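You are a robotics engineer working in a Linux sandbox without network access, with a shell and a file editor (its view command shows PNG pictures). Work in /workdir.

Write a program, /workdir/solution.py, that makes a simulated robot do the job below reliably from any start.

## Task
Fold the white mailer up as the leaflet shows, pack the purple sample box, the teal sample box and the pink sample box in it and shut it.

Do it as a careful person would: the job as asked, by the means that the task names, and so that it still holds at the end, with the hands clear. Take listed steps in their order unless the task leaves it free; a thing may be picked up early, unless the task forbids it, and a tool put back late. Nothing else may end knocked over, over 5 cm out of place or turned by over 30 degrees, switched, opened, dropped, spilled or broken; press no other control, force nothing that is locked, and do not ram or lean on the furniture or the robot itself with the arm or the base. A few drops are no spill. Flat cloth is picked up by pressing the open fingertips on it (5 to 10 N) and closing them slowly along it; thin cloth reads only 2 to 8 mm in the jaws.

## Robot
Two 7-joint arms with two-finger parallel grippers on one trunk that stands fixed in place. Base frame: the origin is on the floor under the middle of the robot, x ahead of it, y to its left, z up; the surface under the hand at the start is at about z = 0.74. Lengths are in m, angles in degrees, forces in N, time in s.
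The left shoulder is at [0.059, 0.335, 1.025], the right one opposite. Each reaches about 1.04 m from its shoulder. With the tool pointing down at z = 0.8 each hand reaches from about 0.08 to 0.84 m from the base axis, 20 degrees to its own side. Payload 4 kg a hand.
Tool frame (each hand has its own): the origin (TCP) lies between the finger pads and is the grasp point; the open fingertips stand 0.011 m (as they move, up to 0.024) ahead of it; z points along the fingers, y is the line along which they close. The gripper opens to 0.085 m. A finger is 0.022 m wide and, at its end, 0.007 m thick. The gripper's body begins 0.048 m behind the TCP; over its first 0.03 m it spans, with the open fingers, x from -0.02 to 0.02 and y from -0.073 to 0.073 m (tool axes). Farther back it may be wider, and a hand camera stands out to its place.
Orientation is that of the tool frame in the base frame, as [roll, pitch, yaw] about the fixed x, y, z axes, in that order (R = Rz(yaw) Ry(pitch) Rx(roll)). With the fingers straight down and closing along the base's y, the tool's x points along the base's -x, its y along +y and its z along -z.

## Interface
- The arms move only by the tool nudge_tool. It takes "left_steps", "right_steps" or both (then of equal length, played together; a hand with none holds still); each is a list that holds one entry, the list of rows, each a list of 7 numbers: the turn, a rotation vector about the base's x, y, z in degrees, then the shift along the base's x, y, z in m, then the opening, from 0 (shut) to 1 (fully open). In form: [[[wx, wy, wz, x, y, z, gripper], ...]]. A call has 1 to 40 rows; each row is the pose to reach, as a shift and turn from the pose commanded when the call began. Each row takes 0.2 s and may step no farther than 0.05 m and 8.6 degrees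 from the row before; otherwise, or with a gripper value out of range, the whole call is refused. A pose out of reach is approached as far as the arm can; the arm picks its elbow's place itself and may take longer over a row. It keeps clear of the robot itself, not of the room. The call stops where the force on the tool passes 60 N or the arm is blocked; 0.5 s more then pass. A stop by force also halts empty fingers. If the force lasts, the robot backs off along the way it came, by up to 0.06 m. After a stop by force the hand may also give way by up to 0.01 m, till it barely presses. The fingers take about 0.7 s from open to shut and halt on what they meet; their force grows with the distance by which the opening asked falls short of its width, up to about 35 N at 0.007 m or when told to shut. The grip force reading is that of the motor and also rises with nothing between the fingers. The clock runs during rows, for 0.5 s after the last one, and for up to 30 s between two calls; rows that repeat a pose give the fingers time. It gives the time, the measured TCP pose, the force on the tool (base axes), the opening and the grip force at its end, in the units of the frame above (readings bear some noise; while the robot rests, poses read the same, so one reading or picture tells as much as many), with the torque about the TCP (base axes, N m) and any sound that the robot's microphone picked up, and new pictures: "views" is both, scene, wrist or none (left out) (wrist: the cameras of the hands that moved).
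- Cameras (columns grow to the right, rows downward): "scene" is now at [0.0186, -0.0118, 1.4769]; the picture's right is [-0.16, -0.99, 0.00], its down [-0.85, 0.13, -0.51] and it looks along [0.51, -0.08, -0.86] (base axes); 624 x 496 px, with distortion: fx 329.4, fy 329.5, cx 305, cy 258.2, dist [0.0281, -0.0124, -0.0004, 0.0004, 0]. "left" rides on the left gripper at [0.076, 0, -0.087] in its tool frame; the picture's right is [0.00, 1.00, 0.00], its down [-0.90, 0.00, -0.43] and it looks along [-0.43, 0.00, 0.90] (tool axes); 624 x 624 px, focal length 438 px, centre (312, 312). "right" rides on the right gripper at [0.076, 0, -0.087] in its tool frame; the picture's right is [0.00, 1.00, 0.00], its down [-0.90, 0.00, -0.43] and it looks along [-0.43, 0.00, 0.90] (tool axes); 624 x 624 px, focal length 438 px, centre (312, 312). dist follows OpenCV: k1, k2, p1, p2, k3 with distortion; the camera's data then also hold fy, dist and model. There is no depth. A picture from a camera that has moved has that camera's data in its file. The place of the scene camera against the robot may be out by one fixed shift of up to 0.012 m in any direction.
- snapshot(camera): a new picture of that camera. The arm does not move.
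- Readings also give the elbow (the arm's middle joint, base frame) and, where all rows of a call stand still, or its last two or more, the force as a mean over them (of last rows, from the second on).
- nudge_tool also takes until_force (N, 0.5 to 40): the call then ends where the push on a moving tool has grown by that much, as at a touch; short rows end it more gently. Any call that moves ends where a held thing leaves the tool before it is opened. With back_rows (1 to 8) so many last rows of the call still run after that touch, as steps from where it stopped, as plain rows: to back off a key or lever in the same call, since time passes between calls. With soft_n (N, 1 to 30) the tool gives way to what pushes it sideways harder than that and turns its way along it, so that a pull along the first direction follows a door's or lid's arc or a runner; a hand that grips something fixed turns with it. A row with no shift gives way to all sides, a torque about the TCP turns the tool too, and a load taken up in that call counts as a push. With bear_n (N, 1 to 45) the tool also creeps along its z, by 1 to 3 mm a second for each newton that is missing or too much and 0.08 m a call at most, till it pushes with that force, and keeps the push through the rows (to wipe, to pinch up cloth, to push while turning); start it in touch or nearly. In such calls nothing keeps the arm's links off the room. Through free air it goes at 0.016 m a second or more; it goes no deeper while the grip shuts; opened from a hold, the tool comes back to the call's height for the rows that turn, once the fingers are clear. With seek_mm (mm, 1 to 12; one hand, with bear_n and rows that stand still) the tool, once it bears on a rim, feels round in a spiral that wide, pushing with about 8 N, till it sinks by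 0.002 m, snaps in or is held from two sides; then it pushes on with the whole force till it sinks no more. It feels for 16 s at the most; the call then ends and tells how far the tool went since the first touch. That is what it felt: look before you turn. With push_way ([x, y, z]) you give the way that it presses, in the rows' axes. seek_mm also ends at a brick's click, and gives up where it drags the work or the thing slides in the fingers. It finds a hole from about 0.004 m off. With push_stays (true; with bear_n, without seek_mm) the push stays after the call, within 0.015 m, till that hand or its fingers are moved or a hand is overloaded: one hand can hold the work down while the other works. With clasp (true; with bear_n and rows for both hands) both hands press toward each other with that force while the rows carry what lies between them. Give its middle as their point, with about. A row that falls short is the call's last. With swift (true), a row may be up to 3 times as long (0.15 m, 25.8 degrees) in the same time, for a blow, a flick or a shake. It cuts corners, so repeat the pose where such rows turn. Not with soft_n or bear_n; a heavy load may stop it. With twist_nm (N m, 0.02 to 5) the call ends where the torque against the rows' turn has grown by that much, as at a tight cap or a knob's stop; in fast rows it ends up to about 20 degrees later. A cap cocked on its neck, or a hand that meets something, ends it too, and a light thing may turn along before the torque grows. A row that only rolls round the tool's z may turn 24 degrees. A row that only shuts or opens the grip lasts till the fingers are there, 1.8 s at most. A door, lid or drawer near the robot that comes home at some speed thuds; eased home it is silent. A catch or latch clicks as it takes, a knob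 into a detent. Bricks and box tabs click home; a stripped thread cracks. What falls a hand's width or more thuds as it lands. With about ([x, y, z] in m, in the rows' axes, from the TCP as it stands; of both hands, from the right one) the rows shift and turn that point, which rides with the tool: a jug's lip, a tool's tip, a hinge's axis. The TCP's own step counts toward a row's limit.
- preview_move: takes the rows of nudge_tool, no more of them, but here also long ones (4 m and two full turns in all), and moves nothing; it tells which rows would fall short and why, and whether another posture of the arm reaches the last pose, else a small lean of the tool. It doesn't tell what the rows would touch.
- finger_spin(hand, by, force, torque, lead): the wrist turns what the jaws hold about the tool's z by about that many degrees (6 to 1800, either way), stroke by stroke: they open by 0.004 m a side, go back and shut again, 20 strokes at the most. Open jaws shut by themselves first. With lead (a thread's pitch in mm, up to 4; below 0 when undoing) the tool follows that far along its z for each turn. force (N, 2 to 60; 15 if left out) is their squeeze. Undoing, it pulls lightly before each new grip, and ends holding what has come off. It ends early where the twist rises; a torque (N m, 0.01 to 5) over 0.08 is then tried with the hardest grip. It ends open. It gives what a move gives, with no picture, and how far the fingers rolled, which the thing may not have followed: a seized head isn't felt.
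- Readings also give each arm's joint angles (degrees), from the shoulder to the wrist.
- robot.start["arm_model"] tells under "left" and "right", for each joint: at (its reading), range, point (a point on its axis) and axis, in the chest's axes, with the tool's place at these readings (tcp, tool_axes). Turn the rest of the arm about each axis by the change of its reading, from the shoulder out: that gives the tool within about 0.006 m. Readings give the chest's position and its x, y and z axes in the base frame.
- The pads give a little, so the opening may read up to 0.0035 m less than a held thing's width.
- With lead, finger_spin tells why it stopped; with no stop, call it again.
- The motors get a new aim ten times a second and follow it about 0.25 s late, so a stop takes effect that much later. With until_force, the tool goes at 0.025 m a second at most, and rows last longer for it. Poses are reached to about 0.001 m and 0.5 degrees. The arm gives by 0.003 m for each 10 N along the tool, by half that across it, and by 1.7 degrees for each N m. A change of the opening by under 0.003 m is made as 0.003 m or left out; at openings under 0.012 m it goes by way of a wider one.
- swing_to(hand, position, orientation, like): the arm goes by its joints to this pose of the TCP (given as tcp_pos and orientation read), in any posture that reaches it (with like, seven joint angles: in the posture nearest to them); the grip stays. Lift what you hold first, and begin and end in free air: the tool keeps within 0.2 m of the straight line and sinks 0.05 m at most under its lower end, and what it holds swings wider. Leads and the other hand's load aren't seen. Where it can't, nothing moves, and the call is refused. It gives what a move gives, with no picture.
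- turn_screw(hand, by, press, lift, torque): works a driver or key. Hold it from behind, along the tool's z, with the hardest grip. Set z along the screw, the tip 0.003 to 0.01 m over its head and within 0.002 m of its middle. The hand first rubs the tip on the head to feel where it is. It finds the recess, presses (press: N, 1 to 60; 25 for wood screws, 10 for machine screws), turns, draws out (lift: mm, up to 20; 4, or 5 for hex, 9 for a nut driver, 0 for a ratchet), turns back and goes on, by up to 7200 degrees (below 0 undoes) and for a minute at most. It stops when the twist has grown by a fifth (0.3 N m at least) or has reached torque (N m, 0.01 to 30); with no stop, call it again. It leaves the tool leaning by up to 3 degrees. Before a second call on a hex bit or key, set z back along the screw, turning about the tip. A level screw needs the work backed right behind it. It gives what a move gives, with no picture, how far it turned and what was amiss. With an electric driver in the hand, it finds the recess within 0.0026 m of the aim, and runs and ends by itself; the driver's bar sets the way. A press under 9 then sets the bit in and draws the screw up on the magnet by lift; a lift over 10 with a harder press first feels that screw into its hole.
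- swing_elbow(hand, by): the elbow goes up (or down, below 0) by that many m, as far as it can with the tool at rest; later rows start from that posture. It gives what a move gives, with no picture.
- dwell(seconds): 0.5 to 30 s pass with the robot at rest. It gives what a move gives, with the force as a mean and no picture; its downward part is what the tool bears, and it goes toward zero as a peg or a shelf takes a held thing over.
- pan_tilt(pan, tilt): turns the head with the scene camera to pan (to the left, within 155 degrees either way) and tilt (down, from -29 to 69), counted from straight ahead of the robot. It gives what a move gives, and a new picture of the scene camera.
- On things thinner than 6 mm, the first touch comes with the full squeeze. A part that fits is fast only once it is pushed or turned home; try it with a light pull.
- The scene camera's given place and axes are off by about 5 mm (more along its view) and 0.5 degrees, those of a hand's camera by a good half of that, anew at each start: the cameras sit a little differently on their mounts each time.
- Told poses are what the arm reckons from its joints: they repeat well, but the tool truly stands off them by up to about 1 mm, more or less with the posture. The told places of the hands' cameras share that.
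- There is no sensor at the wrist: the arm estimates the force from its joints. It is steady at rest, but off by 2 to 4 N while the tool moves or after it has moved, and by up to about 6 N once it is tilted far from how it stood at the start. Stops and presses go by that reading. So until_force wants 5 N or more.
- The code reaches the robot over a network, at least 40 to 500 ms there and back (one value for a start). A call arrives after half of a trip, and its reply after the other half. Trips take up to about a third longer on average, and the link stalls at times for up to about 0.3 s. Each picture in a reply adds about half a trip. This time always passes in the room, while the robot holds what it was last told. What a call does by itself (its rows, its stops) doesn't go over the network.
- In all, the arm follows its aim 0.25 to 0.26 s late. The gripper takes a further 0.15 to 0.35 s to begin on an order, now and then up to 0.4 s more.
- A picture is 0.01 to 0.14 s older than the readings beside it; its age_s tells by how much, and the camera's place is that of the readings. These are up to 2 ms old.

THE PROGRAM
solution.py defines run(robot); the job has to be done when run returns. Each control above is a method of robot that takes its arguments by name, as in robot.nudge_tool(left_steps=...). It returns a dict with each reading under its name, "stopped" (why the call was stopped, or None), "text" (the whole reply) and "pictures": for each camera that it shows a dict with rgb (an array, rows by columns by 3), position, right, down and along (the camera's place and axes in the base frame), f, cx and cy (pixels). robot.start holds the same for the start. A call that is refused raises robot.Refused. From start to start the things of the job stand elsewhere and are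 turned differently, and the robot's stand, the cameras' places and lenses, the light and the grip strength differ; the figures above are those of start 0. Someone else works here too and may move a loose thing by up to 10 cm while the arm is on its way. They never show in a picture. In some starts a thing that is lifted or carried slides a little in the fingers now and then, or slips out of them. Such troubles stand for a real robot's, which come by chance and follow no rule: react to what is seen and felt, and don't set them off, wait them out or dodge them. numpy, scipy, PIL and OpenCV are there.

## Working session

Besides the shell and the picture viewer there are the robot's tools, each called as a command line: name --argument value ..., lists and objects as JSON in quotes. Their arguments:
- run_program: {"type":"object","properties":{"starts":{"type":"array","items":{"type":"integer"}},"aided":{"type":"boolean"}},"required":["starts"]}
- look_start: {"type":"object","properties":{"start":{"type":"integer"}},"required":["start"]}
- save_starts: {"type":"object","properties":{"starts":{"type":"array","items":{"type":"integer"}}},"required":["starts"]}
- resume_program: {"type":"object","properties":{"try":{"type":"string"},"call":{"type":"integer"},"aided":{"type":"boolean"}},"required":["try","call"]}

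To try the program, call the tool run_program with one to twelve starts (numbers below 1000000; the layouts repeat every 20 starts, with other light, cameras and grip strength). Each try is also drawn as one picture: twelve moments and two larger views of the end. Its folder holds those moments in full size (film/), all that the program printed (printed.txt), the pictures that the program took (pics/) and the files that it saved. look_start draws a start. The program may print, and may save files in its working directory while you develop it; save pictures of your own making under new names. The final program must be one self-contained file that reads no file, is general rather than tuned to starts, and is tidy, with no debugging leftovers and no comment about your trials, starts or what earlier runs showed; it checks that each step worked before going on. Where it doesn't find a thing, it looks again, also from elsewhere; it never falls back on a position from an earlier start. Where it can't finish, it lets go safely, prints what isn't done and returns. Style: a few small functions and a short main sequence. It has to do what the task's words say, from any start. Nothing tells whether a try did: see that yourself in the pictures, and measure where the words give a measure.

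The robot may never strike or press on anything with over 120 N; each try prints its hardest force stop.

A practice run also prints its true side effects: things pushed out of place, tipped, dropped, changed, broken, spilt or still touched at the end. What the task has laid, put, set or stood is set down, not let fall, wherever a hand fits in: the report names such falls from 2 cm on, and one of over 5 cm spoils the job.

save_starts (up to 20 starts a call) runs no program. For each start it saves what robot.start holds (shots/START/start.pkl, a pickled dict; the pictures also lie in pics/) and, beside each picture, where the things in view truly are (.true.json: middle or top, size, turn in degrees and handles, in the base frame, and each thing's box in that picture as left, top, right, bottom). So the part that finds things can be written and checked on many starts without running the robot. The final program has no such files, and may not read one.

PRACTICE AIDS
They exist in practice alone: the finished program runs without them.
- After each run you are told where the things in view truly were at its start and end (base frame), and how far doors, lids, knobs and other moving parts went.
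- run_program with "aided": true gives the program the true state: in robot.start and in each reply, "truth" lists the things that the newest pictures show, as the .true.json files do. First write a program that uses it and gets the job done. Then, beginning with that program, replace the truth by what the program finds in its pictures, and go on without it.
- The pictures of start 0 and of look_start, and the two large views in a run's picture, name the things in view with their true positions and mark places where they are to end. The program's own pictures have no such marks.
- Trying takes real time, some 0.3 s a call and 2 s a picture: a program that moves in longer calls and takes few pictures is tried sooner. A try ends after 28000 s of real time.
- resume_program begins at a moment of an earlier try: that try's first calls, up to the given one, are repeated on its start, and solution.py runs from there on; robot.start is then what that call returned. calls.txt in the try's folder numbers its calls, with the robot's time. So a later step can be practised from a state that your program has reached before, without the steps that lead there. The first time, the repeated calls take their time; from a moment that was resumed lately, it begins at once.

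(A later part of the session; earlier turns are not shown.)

run_program --starts '[0,2,4,18]' --aided true

```text
start 0: the program ran to its end; ended at 628 s after 206 calls; force stops 3, the hardest at 86 N; side effects: none; picture: runs/052_start0/film.png
truly, at the start (base frame, m): white mailer middle [0.348, -0.003, 0.741], turned -114.0 degrees; purple sample box middle [0.557, 0.227, 0.748], turned -35.0 degrees; white mailer inside top [0.352, -0.005, 0.743], turned -114.0 degrees; teal sample box middle [0.587, 0.12, 0.748], turned 122.0 degrees; pink sample box middle [0.464, -0.257, 0.748], turned -82.0 degrees; white mailer right lid wing middle [0.466, -0.167, 0.741], turned to 0.0 degrees (shut 90.0, open 0.0); white mailer left inner wall middle [0.426, 0.169, 0.741], turned to 0.0 degrees (shut 90.0, open 0.0); white mailer tuck flap middle [0.583, -0.109, 0.741], turned to -0.0 degrees (shut 90.0, open 0.0); white mailer lid middle [0.507, -0.075, 0.741], turned to -0.0 degrees (shut 90.0, open 0.0); white mailer left wall top middle [0.412, 0.138, 0.741], turned to 0.0 degrees (shut 90.0, open 0.0); white mailer right back ear middle [0.382, -0.139, 0.741], turned to 0.0 degrees (shut 90.0, open 0.0); white mailer left back ear middle [0.472, 0.061, 0.741], turned to 0.0 degrees (shut 90.0, open 0.0); white mailer left outer wall middle [0.398, 0.106, 0.741], turned to -0.0 degrees (shut 90.0, open 0.0); white mailer back wall middle [0.429, -0.04, 0.741], turned to -0.0 degrees (shut 90.0, open 0.0); white mailer left lid wing middle [0.549, 0.016, 0.741], turned to 0.0 degrees (shut 90.0, open 0.0); white mailer left front ear middle [0.314, 0.132, 0.741], turned to -0.0 degrees (shut 90.0, open 0.0)
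truly, at the end (base frame, m): white mailer middle [0.367, -0.119, 0.795], turned -92.0 degrees; purple sample box middle [0.557, 0.227, 0.748], turned -35.0 degrees; white mailer inside top [0.369, -0.119, 0.792], turned -92.0 degrees; teal sample box middle [0.587, 0.12, 0.748], turned 122.0 degrees; pink sample box middle [0.464, -0.257, 0.748], turned -82.0 degrees; white mailer left inner wall middle [0.382, 0.069, 0.799], turned to 0.6 degrees (shut 90.0, open 0.0); white mailer left wall top middle [0.377, 0.036, 0.797], turned to 0.5 degrees (shut 90.0, open 0.0); white mailer right front ear middle [0.384, -0.214, 0.841], turned to 68.3 degrees (shut 90.0, open 0.0); white mailer left front ear middle [0.389, -0.025, 0.841], turned to 68.1 degrees (shut 90.0, open 0.0); white mailer left outer wall middle [0.373, 0.001, 0.796], turned to 5.4 degrees (shut 90.0, open 0.0); white mailer front wall middle [0.377, -0.119, 0.863], turned to 82.3 degrees (shut 90.0, open 0.0); white mailer right inner wall middle [0.413, -0.28, 0.812], turned to -5.6 degrees (shut 90.0, open 0.0); white mailer right wall top middle [0.382, -0.269, 0.802], turned to 60.9 degrees (shut 90.0, open 0.0); white mailer right outer wall middle [0.372, -0.238, 0.798], turned to 16.6 degrees (shut 90.0, open 0.0); white mailer left back ear middle [0.417, -0.026, 0.765], turned to 69.3 degrees (shut 90.0, open 0.0); white mailer right back ear middle [0.411, -0.211, 0.766], turned to 77.2 degrees (shut 90.0, open 0.0)
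truly, parts that move: white mailer right lid wing turns from 90 (shut) to 0 (open) degrees: 0 at the start, 0 to 61.6 on the way, 48.6 at the end; white mailer left inner wall turns from 90 (shut) to 0 (open) degrees: 0 at the start, -0.1 to 9.2 on the way, 0.6 at the end; white mailer tuck flap turns from 90 (shut) to 0 (open) degrees: -0 at the start, -1.3 to 1.4 on the way, 1.1 at the end; white mailer lid turns from 90 (shut) to 0 (open) degrees: -0 at the start, -1.3 to 11.4 on the way, -0.4 at the end; white mailer left wall top turns from 90 (shut) to 0 (open) degrees: 0 at the start, -0.6 to 8.4 on the way, 0.5 at the end; white mailer right back ear turns from 90 (shut) to 0 (open) degrees: 0 at the start, -1.4 to 145.1 on the way, 77.2 at the end; white mailer left back ear turns from 90 (shut) to 0 (open) degrees: 0 at the start, -1.7 to 147.9 on the way, 69.3 at the end; white mailer left outer wall turns from 90 (shut) to 0 (open) degrees: -0 at the start, -0 to 10.3 on the way, 5.4 at the end
................................................................................................................................................................................................................................................................................................................................................................................................................................................................................................................................................................................................................................................................................................................................................................................................................................................................................................................................................................................................................................................................................................................................................................................................................................................................................................................................................................................................................................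...................................................................................................................................................................................................................................................................................................................................................................................................................................................................................................................................................................................................................................................................................................................................................................................................................................................................................................................................................................................................................................................................................................................................................................

start 2: the program ran to its end; ended at 317 s after 96 calls; force stops 0; side effects: none; picture: runs/052_start2/film.png
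truly, at the start (base frame, m): white mailer middle [0.563, 0.008, 0.741], turned -74.0 degrees; purple sample box middle [0.797, 0.233, 0.748], turned 76.0 degrees; white mailer inside top [0.566, 0.009, 0.743], turned -74.0 degrees; teal sample box middle [0.698, 0.267, 0.748], turned -164.0 degrees; pink sample box middle [0.658, -0.263, 0.748], turned 46.0 degrees; white mailer left inner wall middle [0.51, 0.19, 0.741], turned to 0.0 degrees (shut 90.0, open 0.0); white mailer right front ear middle [0.51, -0.121, 0.741], turned to -0.0 degrees (shut 90.0, open 0.0); white mailer left wall top middle [0.52, 0.157, 0.741], turned to 0.0 degrees (shut 90.0, open 0.0); white mailer right wall top middle [0.606, -0.14, 0.741], turned to 0.0 degrees (shut 90.0, open 0.0); white mailer right outer wall middle [0.596, -0.107, 0.741], turned to -0.0 degrees (shut 90.0, open 0.0); white mailer right inner wall middle [0.615, -0.173, 0.741], turned to 0.0 degrees (shut 90.0, open 0.0); white mailer left outer wall middle [0.529, 0.124, 0.741], turned to -0.0 degrees (shut 90.0, open 0.0); white mailer front wall middle [0.478, -0.016, 0.741], turned to 0.0 degrees (shut 90.0, open 0.0); white mailer left back ear middle [0.615, 0.138, 0.741], turned to 0.0 degrees (shut 90.0, open 0.0); white mailer right back ear middle [0.676, -0.073, 0.741], turned to 0.0 degrees (shut 90.0, open 0.0); white mailer left front ear middle [0.449, 0.09, 0.741], turned to -0.0 degrees (shut 90.0, open 0.0)
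truly, at the end (base frame, m): white mailer middle [0.576, 0.013, 0.742], turned -76.0 degrees; purple sample box middle [0.797, 0.233, 0.748], turned 76.0 degrees; white mailer inside top [0.58, 0.014, 0.743], turned -76.0 degrees; teal sample box middle [0.698, 0.267, 0.748], turned -164.0 degrees; pink sample box middle [0.658, -0.263, 0.748], turned 46.0 degrees; white mailer right inner wall middle [0.622, -0.171, 0.742], turned to -0.0 degrees (shut 90.0, open 0.0); white mailer left inner wall middle [0.53, 0.196, 0.742], turned to -0.0 degrees (shut 90.0, open 0.0); white mailer right wall top middle [0.613, -0.138, 0.742], turned to -0.1 degrees (shut 90.0, open 0.0); white mailer left wall top middle [0.539, 0.163, 0.742], turned to -0.1 degrees (shut 90.0, open 0.0); white mailer right outer wall middle [0.605, -0.104, 0.742], turned to 0.1 degrees (shut 90.0, open 0.0); white mailer left outer wall middle [0.547, 0.129, 0.742], turned to 0.2 degrees (shut 90.0, open 0.0); white mailer right front ear middle [0.518, -0.115, 0.742], turned to 0.1 degrees (shut 90.0, open 0.0); white mailer left front ear middle [0.465, 0.099, 0.742], turned to 0.0 degrees (shut 90.0, open 0.0); white mailer left back ear middle [0.634, 0.14, 0.742], turned to 0.6 degrees (shut 90.0, open 0.0); white mailer right back ear middle [0.687, -0.073, 0.742], turned to 0.4 degrees (shut 90.0, open 0.0); white mailer left lid wing middle [0.721, 0.152, 0.742], turned to 0.3 degrees (shut 90.0, open 0.0)
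truly, parts that move: white mailer left inner wall turns from 90 (shut) to 0 (open) degrees: 0 at the start, 0 to 0 on the way, -0 at the end; white mailer right front ear turns from 90 (shut) to 0 (open) degrees: -0 at the start, -0 to 0.1 on the way, 0.1 at the end; white mailer left wall top turns from 90 (shut) to 0 (open) degrees: 0 at the start, -0.1 to 0 on the way, -0.1 at the end; white mailer right wall top turns from 90 (shut) to 0 (open) degrees: 0 at the start, -0.1 to 0 on the way, -0.1 at the end; white mailer right outer wall turns from 90 (shut) to 0 (open) degrees: -0 at the start, -0 to 0.5 on the way, 0.1 at the end; white mailer right inner wall turns from 90 (shut) to 0 (open) degrees: 0 at the start, 0 to 0 on the way, -0 at the end; white mailer left outer wall turns from 90 (shut) to 0 (open) degrees: -0 at the start, -0 to 0.3 on the way, 0.2 at the end; white mailer front wall turns from 90 (shut) to 0 (open) degrees: 0 at the start, 0 to 1.5 on the way, 1.5 at the end
...........................................................................................................................................................................................................................................................................................................................................................................................................................................................................................................................................................................................................................................................................................................................................................................................................................................................................................................................................................................................................................................................................................................................................................................................................................................................................................................................................................................................................................................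........................................................................................................................................................................................................................................................................................................................................................................................................................................................................................................................................................................................................................................................................................................................................................................................................................................................................................................................................................................................................................................................................................................................................................

start 4: the program ran to its end; ended at 695 s after 231 calls; force stops 0; side effects: none; picture: runs/052_start4/film.png
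truly, at the start (base frame, m): white mailer middle [0.35, -0.037, 0.741], turned -66.0 degrees; purple sample box middle [0.459, 0.244, 0.748], turned 129.0 degrees; white mailer inside top [0.354, -0.036, 0.743], turned -66.0 degrees; teal sample box middle [0.58, 0.247, 0.748], turned 158.0 degrees; pink sample box middle [0.597, -0.22, 0.748], turned 104.0 degrees; white mailer right back ear middle [0.474, -0.103, 0.741], turned to 0.0 degrees (shut 90.0, open 0.0); white mailer right outer wall middle [0.399, -0.147, 0.741], turned to -0.0 degrees (shut 90.0, open 0.0); white mailer right wall top middle [0.413, -0.179, 0.741], turned to 0.0 degrees (shut 90.0, open 0.0); white mailer right inner wall middle [0.427, -0.21, 0.741], turned to 0.0 degrees (shut 90.0, open 0.0); white mailer back wall middle [0.43, -0.002, 0.741], turned to -0.0 degrees (shut 90.0, open 0.0); white mailer left lid wing middle [0.469, 0.125, 0.741], turned to 0.0 degrees (shut 90.0, open 0.0); white mailer right lid wing middle [0.55, -0.058, 0.741], turned to 0.0 degrees (shut 90.0, open 0.0); white mailer right front ear middle [0.315, -0.173, 0.741], turned to -0.0 degrees (shut 90.0, open 0.0); white mailer lid middle [0.509, 0.033, 0.741], turned to -0.0 degrees (shut 90.0, open 0.0); white mailer left back ear middle [0.385, 0.098, 0.741], turned to 0.0 degrees (shut 90.0, open 0.0); white mailer front wall middle [0.27, -0.073, 0.741], turned to 0.0 degrees (shut 90.0, open 0.0)
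truly, at the end (base frame, m): white mailer middle [0.359, -0.04, 0.742], turned -69.0 degrees; purple sample box middle [0.459, 0.244, 0.748], turned 129.0 degrees; white mailer inside top [0.363, -0.038, 0.743], turned -69.0 degrees; teal sample box middle [0.58, 0.247, 0.748], turned 158.0 degrees; pink sample box middle [0.597, -0.22, 0.748], turned 104.0 degrees; white mailer right inner wall middle [0.405, -0.162, 0.797], turned to 11.4 degrees (shut 90.0, open 0.0); white mailer left lid wing middle [0.398, 0.08, 0.858], turned to 22.6 degrees (shut 90.0, open 0.0); white mailer right lid wing middle [0.476, -0.103, 0.856], turned to 0.1 degrees (shut 90.0, open 0.0); white mailer right wall top middle [0.411, -0.177, 0.767], turned to 86.7 degrees (shut 90.0, open 0.0); white mailer left inner wall middle [0.292, 0.137, 0.742], turned to 0.8 degrees (shut 90.0, open 0.0); white mailer left wall top middle [0.305, 0.105, 0.742], turned to 0.8 degrees (shut 90.0, open 0.0); white mailer right outer wall middle [0.401, -0.15, 0.753], turned to 20.3 degrees (shut 90.0, open 0.0); white mailer right front ear middle [0.355, -0.134, 0.776], turned to 85.1 degrees (shut 90.0, open 0.0); white mailer left front ear middle [0.293, 0.029, 0.776], turned to 84.6 degrees (shut 90.0, open 0.0); white mailer right back ear middle [0.427, -0.107, 0.777], turned to 85.0 degrees (shut 90.0, open 0.0); white mailer left back ear middle [0.365, 0.058, 0.777], turned to 79.4 degrees (shut 90.0, open 0.0)
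truly, parts that move: white mailer right back ear turns from 90 (shut) to 0 (open) degrees: 0 at the start, -2.3 to 146.6 on the way, 85 at the end; white mailer right outer wall turns from 90 (shut) to 0 (open) degrees: -0 at the start, -0.1 to 92.2 on the way, 20.3 at the end; white mailer right wall top turns from 90 (shut) to 0 (open) degrees: 0 at the start, -0.5 to 154 on the way, 86.7 at the end; white mailer right inner wall turns from 90 (shut) to 0 (open) degrees: 0 at the start, -25.6 to 124 on the way, 11.4 at the end; white mailer back wall turns from 90 (shut) to 0 (open) degrees: -0 at the start, -0 to 92.4 on the way, 75.5 at the end; white mailer left lid wing turns from 90 (shut) to 0 (open) degrees: 0 at the start, 0 to 66.6 on the way, 22.6 at the end; white mailer right lid wing turns from 90 (shut) to 0 (open) degrees: 0 at the start, 0 to 0.2 on the way, 0.1 at the end; white mailer right front ear turns from 90 (shut) to 0 (open) degrees: -0 at the start, -4.9 to 146.8 on the way, 85.1 at the end
..................................................................................................................................................................................................................................................................................................................................................................................................................................................................................................................................................................................................................................................................................................................................................................................................................................................................................................................................................................................................................................................................................................................................................................................................................................................................................................................................................................................................................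.................................................................................................................................................................................................................................................................................................................................................................................................................................................................................................................................................................................................................................................................................................................................................................................................................................................................................................................................................................................................................................................................................................................................................................................

start 18: the program ran to its end; ended at 304 s after 104 calls; force stops 0; side effects: none; picture: runs/052_start18/film.png
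truly, at the start (base frame, m): white mailer middle [0.312, 0.056, 0.741], turned -94.0 degrees; purple sample box middle [0.479, 0.264, 0.748], turned 115.0 degrees; white mailer inside top [0.316, 0.056, 0.743], turned -94.0 degrees; teal sample box middle [0.616, 0.3, 0.748], turned -155.0 degrees; pink sample box middle [0.539, -0.146, 0.748], turned -22.0 degrees; white mailer right lid wing middle [0.479, -0.057, 0.741], turned to 0.0 degrees (shut 90.0, open 0.0); white mailer right back ear middle [0.39, -0.06, 0.741], turned to 0.0 degrees (shut 90.0, open 0.0); white mailer lid middle [0.486, 0.043, 0.741], turned to -0.0 degrees (shut 90.0, open 0.0); white mailer back wall middle [0.4, 0.05, 0.741], turned to -0.0 degrees (shut 90.0, open 0.0); white mailer tuck flap middle [0.568, 0.038, 0.741], turned to -0.0 degrees (shut 90.0, open 0.0); white mailer right outer wall middle [0.303, -0.064, 0.741], turned to -0.0 degrees (shut 90.0, open 0.0); white mailer right wall top middle [0.3, -0.098, 0.741], turned to 0.0 degrees (shut 90.0, open 0.0); white mailer right inner wall middle [0.298, -0.133, 0.741], turned to 0.0 degrees (shut 90.0, open 0.0); white mailer left back ear middle [0.406, 0.16, 0.741], turned to 0.0 degrees (shut 90.0, open 0.0); white mailer left lid wing middle [0.493, 0.143, 0.741], turned to 0.0 degrees (shut 90.0, open 0.0); white mailer left inner wall middle [0.325, 0.245, 0.741], turned to 0.0 degrees (shut 90.0, open 0.0)
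truly, at the end (base frame, m): white mailer middle [0.315, 0.06, 0.742], turned -90.0 degrees; purple sample box middle [0.479, 0.264, 0.748], turned 115.0 degrees; white mailer inside top [0.319, 0.06, 0.743], turned -90.0 degrees; teal sample box middle [0.616, 0.3, 0.748], turned -155.0 degrees; pink sample box middle [0.539, -0.146, 0.748], turned -22.0 degrees; white mailer right lid wing middle [0.429, -0.041, 0.845], turned to -0.2 degrees (shut 90.0, open 0.0); white mailer left lid wing middle [0.43, 0.159, 0.845], turned to -0.6 degrees (shut 90.0, open 0.0); white mailer right inner wall middle [0.314, -0.129, 0.742], turned to 0.6 degrees (shut 90.0, open 0.0); white mailer left inner wall middle [0.317, 0.249, 0.742], turned to 0.5 degrees (shut 90.0, open 0.0); white mailer right wall top middle [0.314, -0.095, 0.742], turned to -0.5 degrees (shut 90.0, open 0.0); white mailer left wall top middle [0.317, 0.215, 0.742], turned to -0.4 degrees (shut 90.0, open 0.0); white mailer left front ear middle [0.254, 0.17, 0.771], turned to -1.0 degrees (shut 90.0, open 0.0); white mailer right front ear middle [0.252, -0.049, 0.771], turned to -1.0 degrees (shut 90.0, open 0.0); white mailer left back ear middle [0.366, 0.147, 0.78], turned to 84.9 degrees (shut 90.0, open 0.0); white mailer right back ear middle [0.386, -0.051, 0.768], turned to -1.3 degrees (shut 90.0, open 0.0); white mailer right outer wall middle [0.314, -0.06, 0.742], turned to -0.0 degrees (shut 90.0, open 0.0)
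truly, parts that move: white mailer right lid wing turns from 90 (shut) to 0 (open) degrees: 0 at the start, -0.2 to 0.2 on the way, -0.2 at the end; white mailer right back ear turns from 90 (shut) to 0 (open) degrees: 0 at the start, -1.3 to 0.1 on the way, -1.3 at the end; white mailer lid turns from 90 (shut) to 0 (open) degrees: -0 at the start, -0 to 11.4 on the way, 0.4 at the end; white mailer back wall turns from 90 (shut) to 0 (open) degrees: -0 at the start, -0 to 79.6 on the way, 60.7 at the end; white mailer tuck flap turns from 90 (shut) to 0 (open) degrees: -0 at the start, -0.8 to 1.4 on the way, 1.3 at the end; white mailer right outer wall turns from 90 (shut) to 0 (open) degrees: -0 at the start, -0.2 to -0 on the way, -0 at the end; white mailer right wall top turns from 90 (shut) to 0 (open) degrees: 0 at the start, -0.6 to 0 on the way, -0.5 at the end; white mailer right inner wall turns from 90 (shut) to 0 (open) degrees: 0 at the start, 0 to 0.7 on the way, 0.6 at the end
...........................................................................................................................................................................................................................................................................................................................................................................................................................................................................................................................................................................................................................................................................................................................................................................................................................................................................................................................................................................................................................................................................................................................................................................................................................................................................................................................................................................................................................................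........................................................................................................................................................................................................................................................................................................................................................................................................................................................................................................................................................................................................................................................................................................................................................................................................................................................................................................................................................................................................................................................................................................................................................
```

```bash
cd /workdir; ls dev runs | head -100; wc -l dev/*.py; cat dev/a_model.py dev/b_rig.py
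```

```text
dev:
a_model.py
b_rig.py
c_steps.py
chk.py
d_close.py
dry.py
e.py
e1.py
e2.py
e3.py
e4.py
e5.py
e6.py
e7.py
kin.py
layouts.py
lib.py
mk
old
ops.py
py
res
state.py
x_dev.py

runs:
002_start0
003_start0
004_start0
005_start19
006_start19
007_start19
008_start19
009_start19
010_start19
011_start19
012_start19
013_start19
014_start19
015_start19
016_start19
017_start19
018_start19
019_start19
020_start19
021_start19
022_start19
023_start19
024_start19
025_start19
026_start19
027_start19
028_start19
029_start19
030_start19
031_start19
032_start19
033_start19
034_start19
035_start19
036_start19
037_start19
038_start19
039_start19
040_start19
041_start19
042_start19
043_start19
044_start19
045_start19
046_start19
047_start19
048_start19
049_start19
050_start19
051_start19
052_start0
052_start18
052_start2
052_start4
  126 dev/a_model.py
  158 dev/b_rig.py
  244 dev/c_steps.py
   58 dev/chk.py
  146 dev/d_close.py
   26 dev/dry.py
   18 dev/e.py
   11 dev/e1.py
   19 dev/e2.py
   19 dev/e3.py
   15 dev/e4.py
   19 dev/e5.py
   16 dev/e6.py
    3 dev/e7.py
   20 dev/kin.py
   20 dev/layouts.py
  134 dev/lib.py
   22 dev/ops.py
    1 dev/state.py
   86 dev/x_dev.py
 1161 total
"""Fold a roll-end mailer, pack three sample boxes in it and shut it.

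Lengths are in mm and angles in degrees. Moves are planned in the mailer's frame: the origin lies on the
table under the middle of its floor, x points to the right, y to the lid and z up.
"""
from itertools import takewhile

import cv2
import numpy as np
from scipy.spatial.transform import Rotation

X, Y, Z = np.eye(3)
TABLE = 740.0
CARD = 3.0
HANDS = {1: 'right', -1: 'left'}


class Failed(Exception):
    """A step could not be done."""


def vec(*values):
    return np.array(values, float)


def rot(axis, degrees):
    return Rotation.from_rotvec(np.asarray(axis, float) * degrees, degrees=True).as_matrix()


def rotvec(matrix):
    return Rotation.from_matrix(matrix).as_rotvec(degrees=True)


def rect(x0, x1, y0, y1):
    return [(x0, y0), (x1, y0), (x1, y1), (x0, y1)]


# ---------------------------------------------------------------- the card

def cut_panels():
    """Each panel of the blank: its parent, a point of its crease, the way it extends and its outline."""
    ear = [(85, 59), (138, 59), (138, 101), (118, 116), (85, 118)]
    panels = {
        'floor': (None, None, None, rect(-88.2, 88.2, -56.5, 56.5)),
        'front': ('floor', (0, -56.5), (0, -1), rect(-85, 85, -119, -56.5)),
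        'back': ('floor', (0, 56.5), (0, 1), rect(-85, 85, 56.5, 119.6)),
        'lid': ('back', (0, 119.6), (0, 1), rect(-77, 77, 119.6, 229.2)),
        'tuck': ('lid', (0, 229.2), (0, 1),
                 [(-74, 229.2), (74, 229.2), (74, 270), (58, 287), (-58, 287), (-74, 270)]),
    }
    for sign, side in HANDS.items():
        for name, parent, crease, outline in (
                ('front ear', 'front', 85, [(x, -y) for x, y in ear]),
                ('back ear', 'back', 85, ear),
                ('outer', 'floor', 88.2, rect(88.2, 151.3, -58, 58)),
                ('top', side + ' outer', 151.3, rect(151.3, 158.2, -55, 55)),
                ('inner', side + ' top', 158.2, [(158.2, -54), (220, -50), (220, 50), (158.2, 54)]),
                ('wing', 'lid', 77, [(77, 121), (133, 166), (133, 202), (77, 222)])):
            panels[f'{side} {name}'] = (parent, (sign * crease, 0), (sign, 0), [(sign * x, y) for x, y in outline])
    return panels


PANELS = cut_panels()


def placed(panel, bends):
    """Turn and shift that take a panel from the flat blank to its place with the creases at these bends."""
    parent, crease, way, _ = PANELS[panel]
    if parent is None:
        return np.eye(3), np.zeros(3)
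    turn, shift = placed(parent, bends)
    own = rot(np.cross([*way, 0], Z), bends.get(panel, 0))
    pivot = vec(*crease, CARD / 2)
    return turn @ own, shift + turn @ (pivot - own @ pivot)


def spot_on(panel, bends, x, y, z=0):
    turn, shift = placed(panel, bends)
    return turn @ vec(x, y, z) + shift


def within(outline, points):
    """How far points lie inside a convex outline (below 0: outside)."""
    corners = np.array(outline, float)
    normals = (np.roll(corners, -1, 0) - corners) @ [[0, 1], [-1, 0]]
    normals /= np.linalg.norm(normals, axis=1)[:, None]
    normals *= np.sign(np.sum((corners.mean(0) - corners) * normals, 1))[:, None]
    return (points[..., :2] @ normals.T - np.sum(corners * normals, 1)).min(-1)


# ---------------------------------------------------------------- the hand

def tool(camera, lean=0, toward=0):
    """Fingers down, with the hand's camera at one azimuth and its body leaning toward another."""
    return rot(rot(Z, toward) @ Y, lean) @ rot(Z, camera) @ rot(X, 180)


def blend(at, keys):
    """A hand turn between keys of (value, camera azimuth, lean along x, lean along y)."""
    values, *columns = np.array(keys, float).T
    camera, x, y = (np.interp(at, values, column) for column in columns)
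    return tool(camera, np.hypot(x, y), np.degrees(np.arctan2(y, x)))


def tip_ahead(gap):
    """How far the fingertips stand ahead of the TCP at this opening."""
    return np.sqrt(57.1 ** 2 - (gap / 2 - 4.9) ** 2) - 32.6


def finger_points(gap=0):
    """Points on the fingers, in tool axes from the middle between the fingertips."""
    return np.array([(x, side * y, -up) for up in range(0, 48, 2) for x in (-11, 0, 11) for side in (1, -1)
                     for y in (gap / 2, gap / 2 + (7 if up < 7 else 8.7 + 0.475 * up))])


def against(panel, bends, spot, hand, gap=0):
    """Where the fingertips are when they touch the outside of a panel, over a spot of the flat blank."""
    turn, shift = placed(panel, bends)
    points = finger_points(gap) @ hand.T @ turn + [*spot, 0]
    return turn @ vec(*spot, -points[within(PANELS[panel][3], points) > 0, 2].max()) + shift


def resting(hand, gap=0):
    """Height of the middle between the fingertips when their lowest corner is at height 0."""
    return -(finger_points(gap) @ hand.T)[:, 2].min()


# ---------------------------------------------------------------- the arms

WORK, HOLD = 1, -1
WRIST, WRIST_SPAN = 333, (256, 722)


class Arm:
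    """Kinematics of one arm, from the model that the robot gives."""

    def __init__(self, model, chest):
        self.zero = np.array(model['at'])
        self.limits = np.array(model['range'])
        self.points = (np.array(model['point']) + chest) * 1000
        self.axes = np.array(model['axis'])
        self.tcp = (np.array(model['tcp']) + chest) * 1000
        self.hand = np.array(model['tool_axes']).T

    def forward(self, joints):
        turn, shift, points, axes = np.eye(3), np.zeros(3), [], []
        for point, axis, own in zip(self.points, self.axes, rot(self.axes, (joints - self.zero)[:, None])):
            points.append(turn @ point + shift)
            axes.append(turn @ axis)
            turn, shift = turn @ own, shift + turn @ (point - own @ point)
        return turn @ self.tcp + shift, turn @ self.hand, np.array(points), np.array(axes)

    def eased(self, tip, hand):
        """The hand, tilted about its fingertips no more than it takes to bring the wrist within reach."""
        for _ in range(40):
            out = tip - WRIST * hand[:, 2] - self.points[1]
            span = np.linalg.norm(out)
            excess = span - np.clip(span, *WRIST_SPAN)
            if abs(excess) < 0.5:
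                break
            hand = rot(np.cross(hand[:, 2], out / span), np.clip(np.degrees(excess / WRIST), -2, 2)) @ hand
        return hand

    def inverse(self, place, hand, swivel):
        """Joint angles with the elbow up and swung outward by swivel."""
        joints, free = vec(0, 30, -swivel, 85, 15, 70, 0), [0, 1, 3, 4, 5, 6]
        for _ in range(60):
            tcp, turn, points, axes = self.forward(joints)
            error = np.r_[(place - tcp) / 300, np.radians(rotvec(hand @ turn.T))]
            slope = np.vstack([np.cross(axes, tcp - points).T / 300, axes.T])[:, free]
            step = np.degrees(np.linalg.solve(slope.T @ slope + 1e-3 * np.eye(6), slope.T @ error))
            joints[free] += step / max(1, abs(step).max() / 15)
            if abs(step).max() < 0.05:
                break
        return (joints + 180) % 360 - 180


class Rig:
    """Moves the fingertips in the mailer's frame.

    With side = -1 that frame is mirrored and the hands swap, so that each step is written for the right side
    alone: the hand on that side is WORK and the other one is HOLD.
    """

    def __init__(self, robot):
        self.robot, self.reply, self.side = robot, robot.start, 1
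        self.pose, self.bends, self.clicks = np.zeros(3), dict.fromkeys(PANELS, 0), 0
        self.arms = {name: Arm(robot.start['arm_model'][name], robot.start['chest position']) for name in HANDS.values()}
        self.aim = {name: self.reading(name) for name in HANDS.values()}
        self.gap = {name: min(85, self.reply[name + '_finger_gap'] * 1000) for name in HANDS.values()}

    def name(self, role):
        return HANDS[role * self.side]

    def real(self, panel):
        """The true name of a panel of the mirrored mailer."""
        first, _, rest = panel.partition(' ')
        return f'{self.name(WORK if first == "right" else HOLD)} {rest}' if rest else panel

    def bend(self, panel):
        return self.bends[self.real(panel)]

    def opening(self, role):
        return self.reply[self.name(role) + '_finger_gap'] * 1000

    def reading(self, name):
        return (np.array(self.reply[name + '_tcp_pos']) * 1000,
                Rotation.from_euler('xyz', self.reply[name + '_orientation'], degrees=True).as_matrix())

    def frame(self):
        return rot(Z, self.pose[2]) * [self.side, 1, 1], vec(*self.pose[:2], TABLE)

    def to_base(self, role, tip, hand, gap):
        turn, origin = self.frame()
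        tip = origin + turn @ tip
        hand = self.arms[self.name(role)].eased(tip, turn @ hand * [1, self.side, 1])
        return tip - hand[:, 2] * tip_ahead(gap), hand

    def from_base(self, place, hand, gap):
        turn, origin = self.frame()
        return turn.T @ (place + hand[:, 2] * tip_ahead(gap) - origin), turn.T @ hand * [1, self.side, 1]

    def at(self, role):
        """The fingertips' place, the hand's turn and the opening that were last asked for."""
        name = self.name(role)
        return (*self.from_base(*self.aim[name], self.gap[name]), self.gap[name])

    def tip(self, role):
        name = self.name(role)
        return self.from_base(*self.reading(name), self.gap[name])[0]

    def force(self, role):
        return self.frame()[0].T @ self.reply[self.name(role) + '_wrist_force']

    def rows(self, role, points, step):
        """Cut a path into rows. A point is a place, or a tuple of place, hand turn and perhaps opening."""
        rows, last = [], self.at(role)
        for point in points:
            point = point if isinstance(point, tuple) else (point,)
            point = (np.array(point[0], float), *point[1:], *last[len(point):])
            shift, turn, opening = point[0] - last[0], rotvec(point[1] @ last[1].T), point[2] - last[2]
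            count = int(max(np.linalg.norm(shift) / step, np.linalg.norm(turn) / 8, abs(opening) / 25) * 0.999) + 1
            for share in np.arange(1, count + 1) / count:
                gap = last[2] + share * opening
                rows.append((*self.to_base(role, last[0] + share * shift, rot(turn, share) @ last[1], gap), gap))
            last = point
        return rows

    def go(self, role, points, step=40, **options):
        """Move a hand along a path, by at most step a row."""
        name, rows = self.name(role), self.rows(role, points, step)
        while rows:
            place, hand = self.aim[name]
            batch = list(takewhile(lambda row: np.linalg.norm(rotvec(row[1] @ hand.T)) < 165, rows[:40]))
            steps = [np.r_[rotvec(row[1] @ hand.T), (row[0] - place) / 1000, row[2] / 85].tolist() for row in batch]
            self.note(self.robot.nudge_tool(**{name + '_steps': [steps]}, **options))
            *self.aim[name], self.gap[name] = batch[-1]
            why, rest = self.reply['stopped'], rows[len(batch):]
            if why or 'out of reach' in self.reply['text']:
                self.aim[name] = self.reading(name)
                if why and 'left the tool' in why:
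                    rest = rows[np.argmin([np.linalg.norm(row[0] - self.aim[name][0]) for row in batch]):]
                elif why and 'until_force' in options:
                    return
                elif why:
                    raise Failed(why)
                rest = self.rows(role, [(*self.from_base(*row), row[2]) for row in rest], step)
            rows = rest

    def swing(self, role, tip, hand):
        """Take a hand to a pose in free air by its joints."""
        name = self.name(role)
        place, hand = self.to_base(role, vec(*tip), hand, self.gap[name])
        self.note(self.robot.swing_to(
            hand=name, position=(place / 1000).tolist(), like=self.arms[name].inverse(place, hand, 25).tolist(),
            orientation=Rotation.from_matrix(hand).as_euler('xyz', degrees=True).tolist()))
        self.aim[name] = self.reading(name)

    def wait(self, seconds):
        self.note(self.robot.dwell(seconds=seconds))

    def note(self, reply):
        self.reply = reply
        self.clicks += reply['text'].count('click')
```

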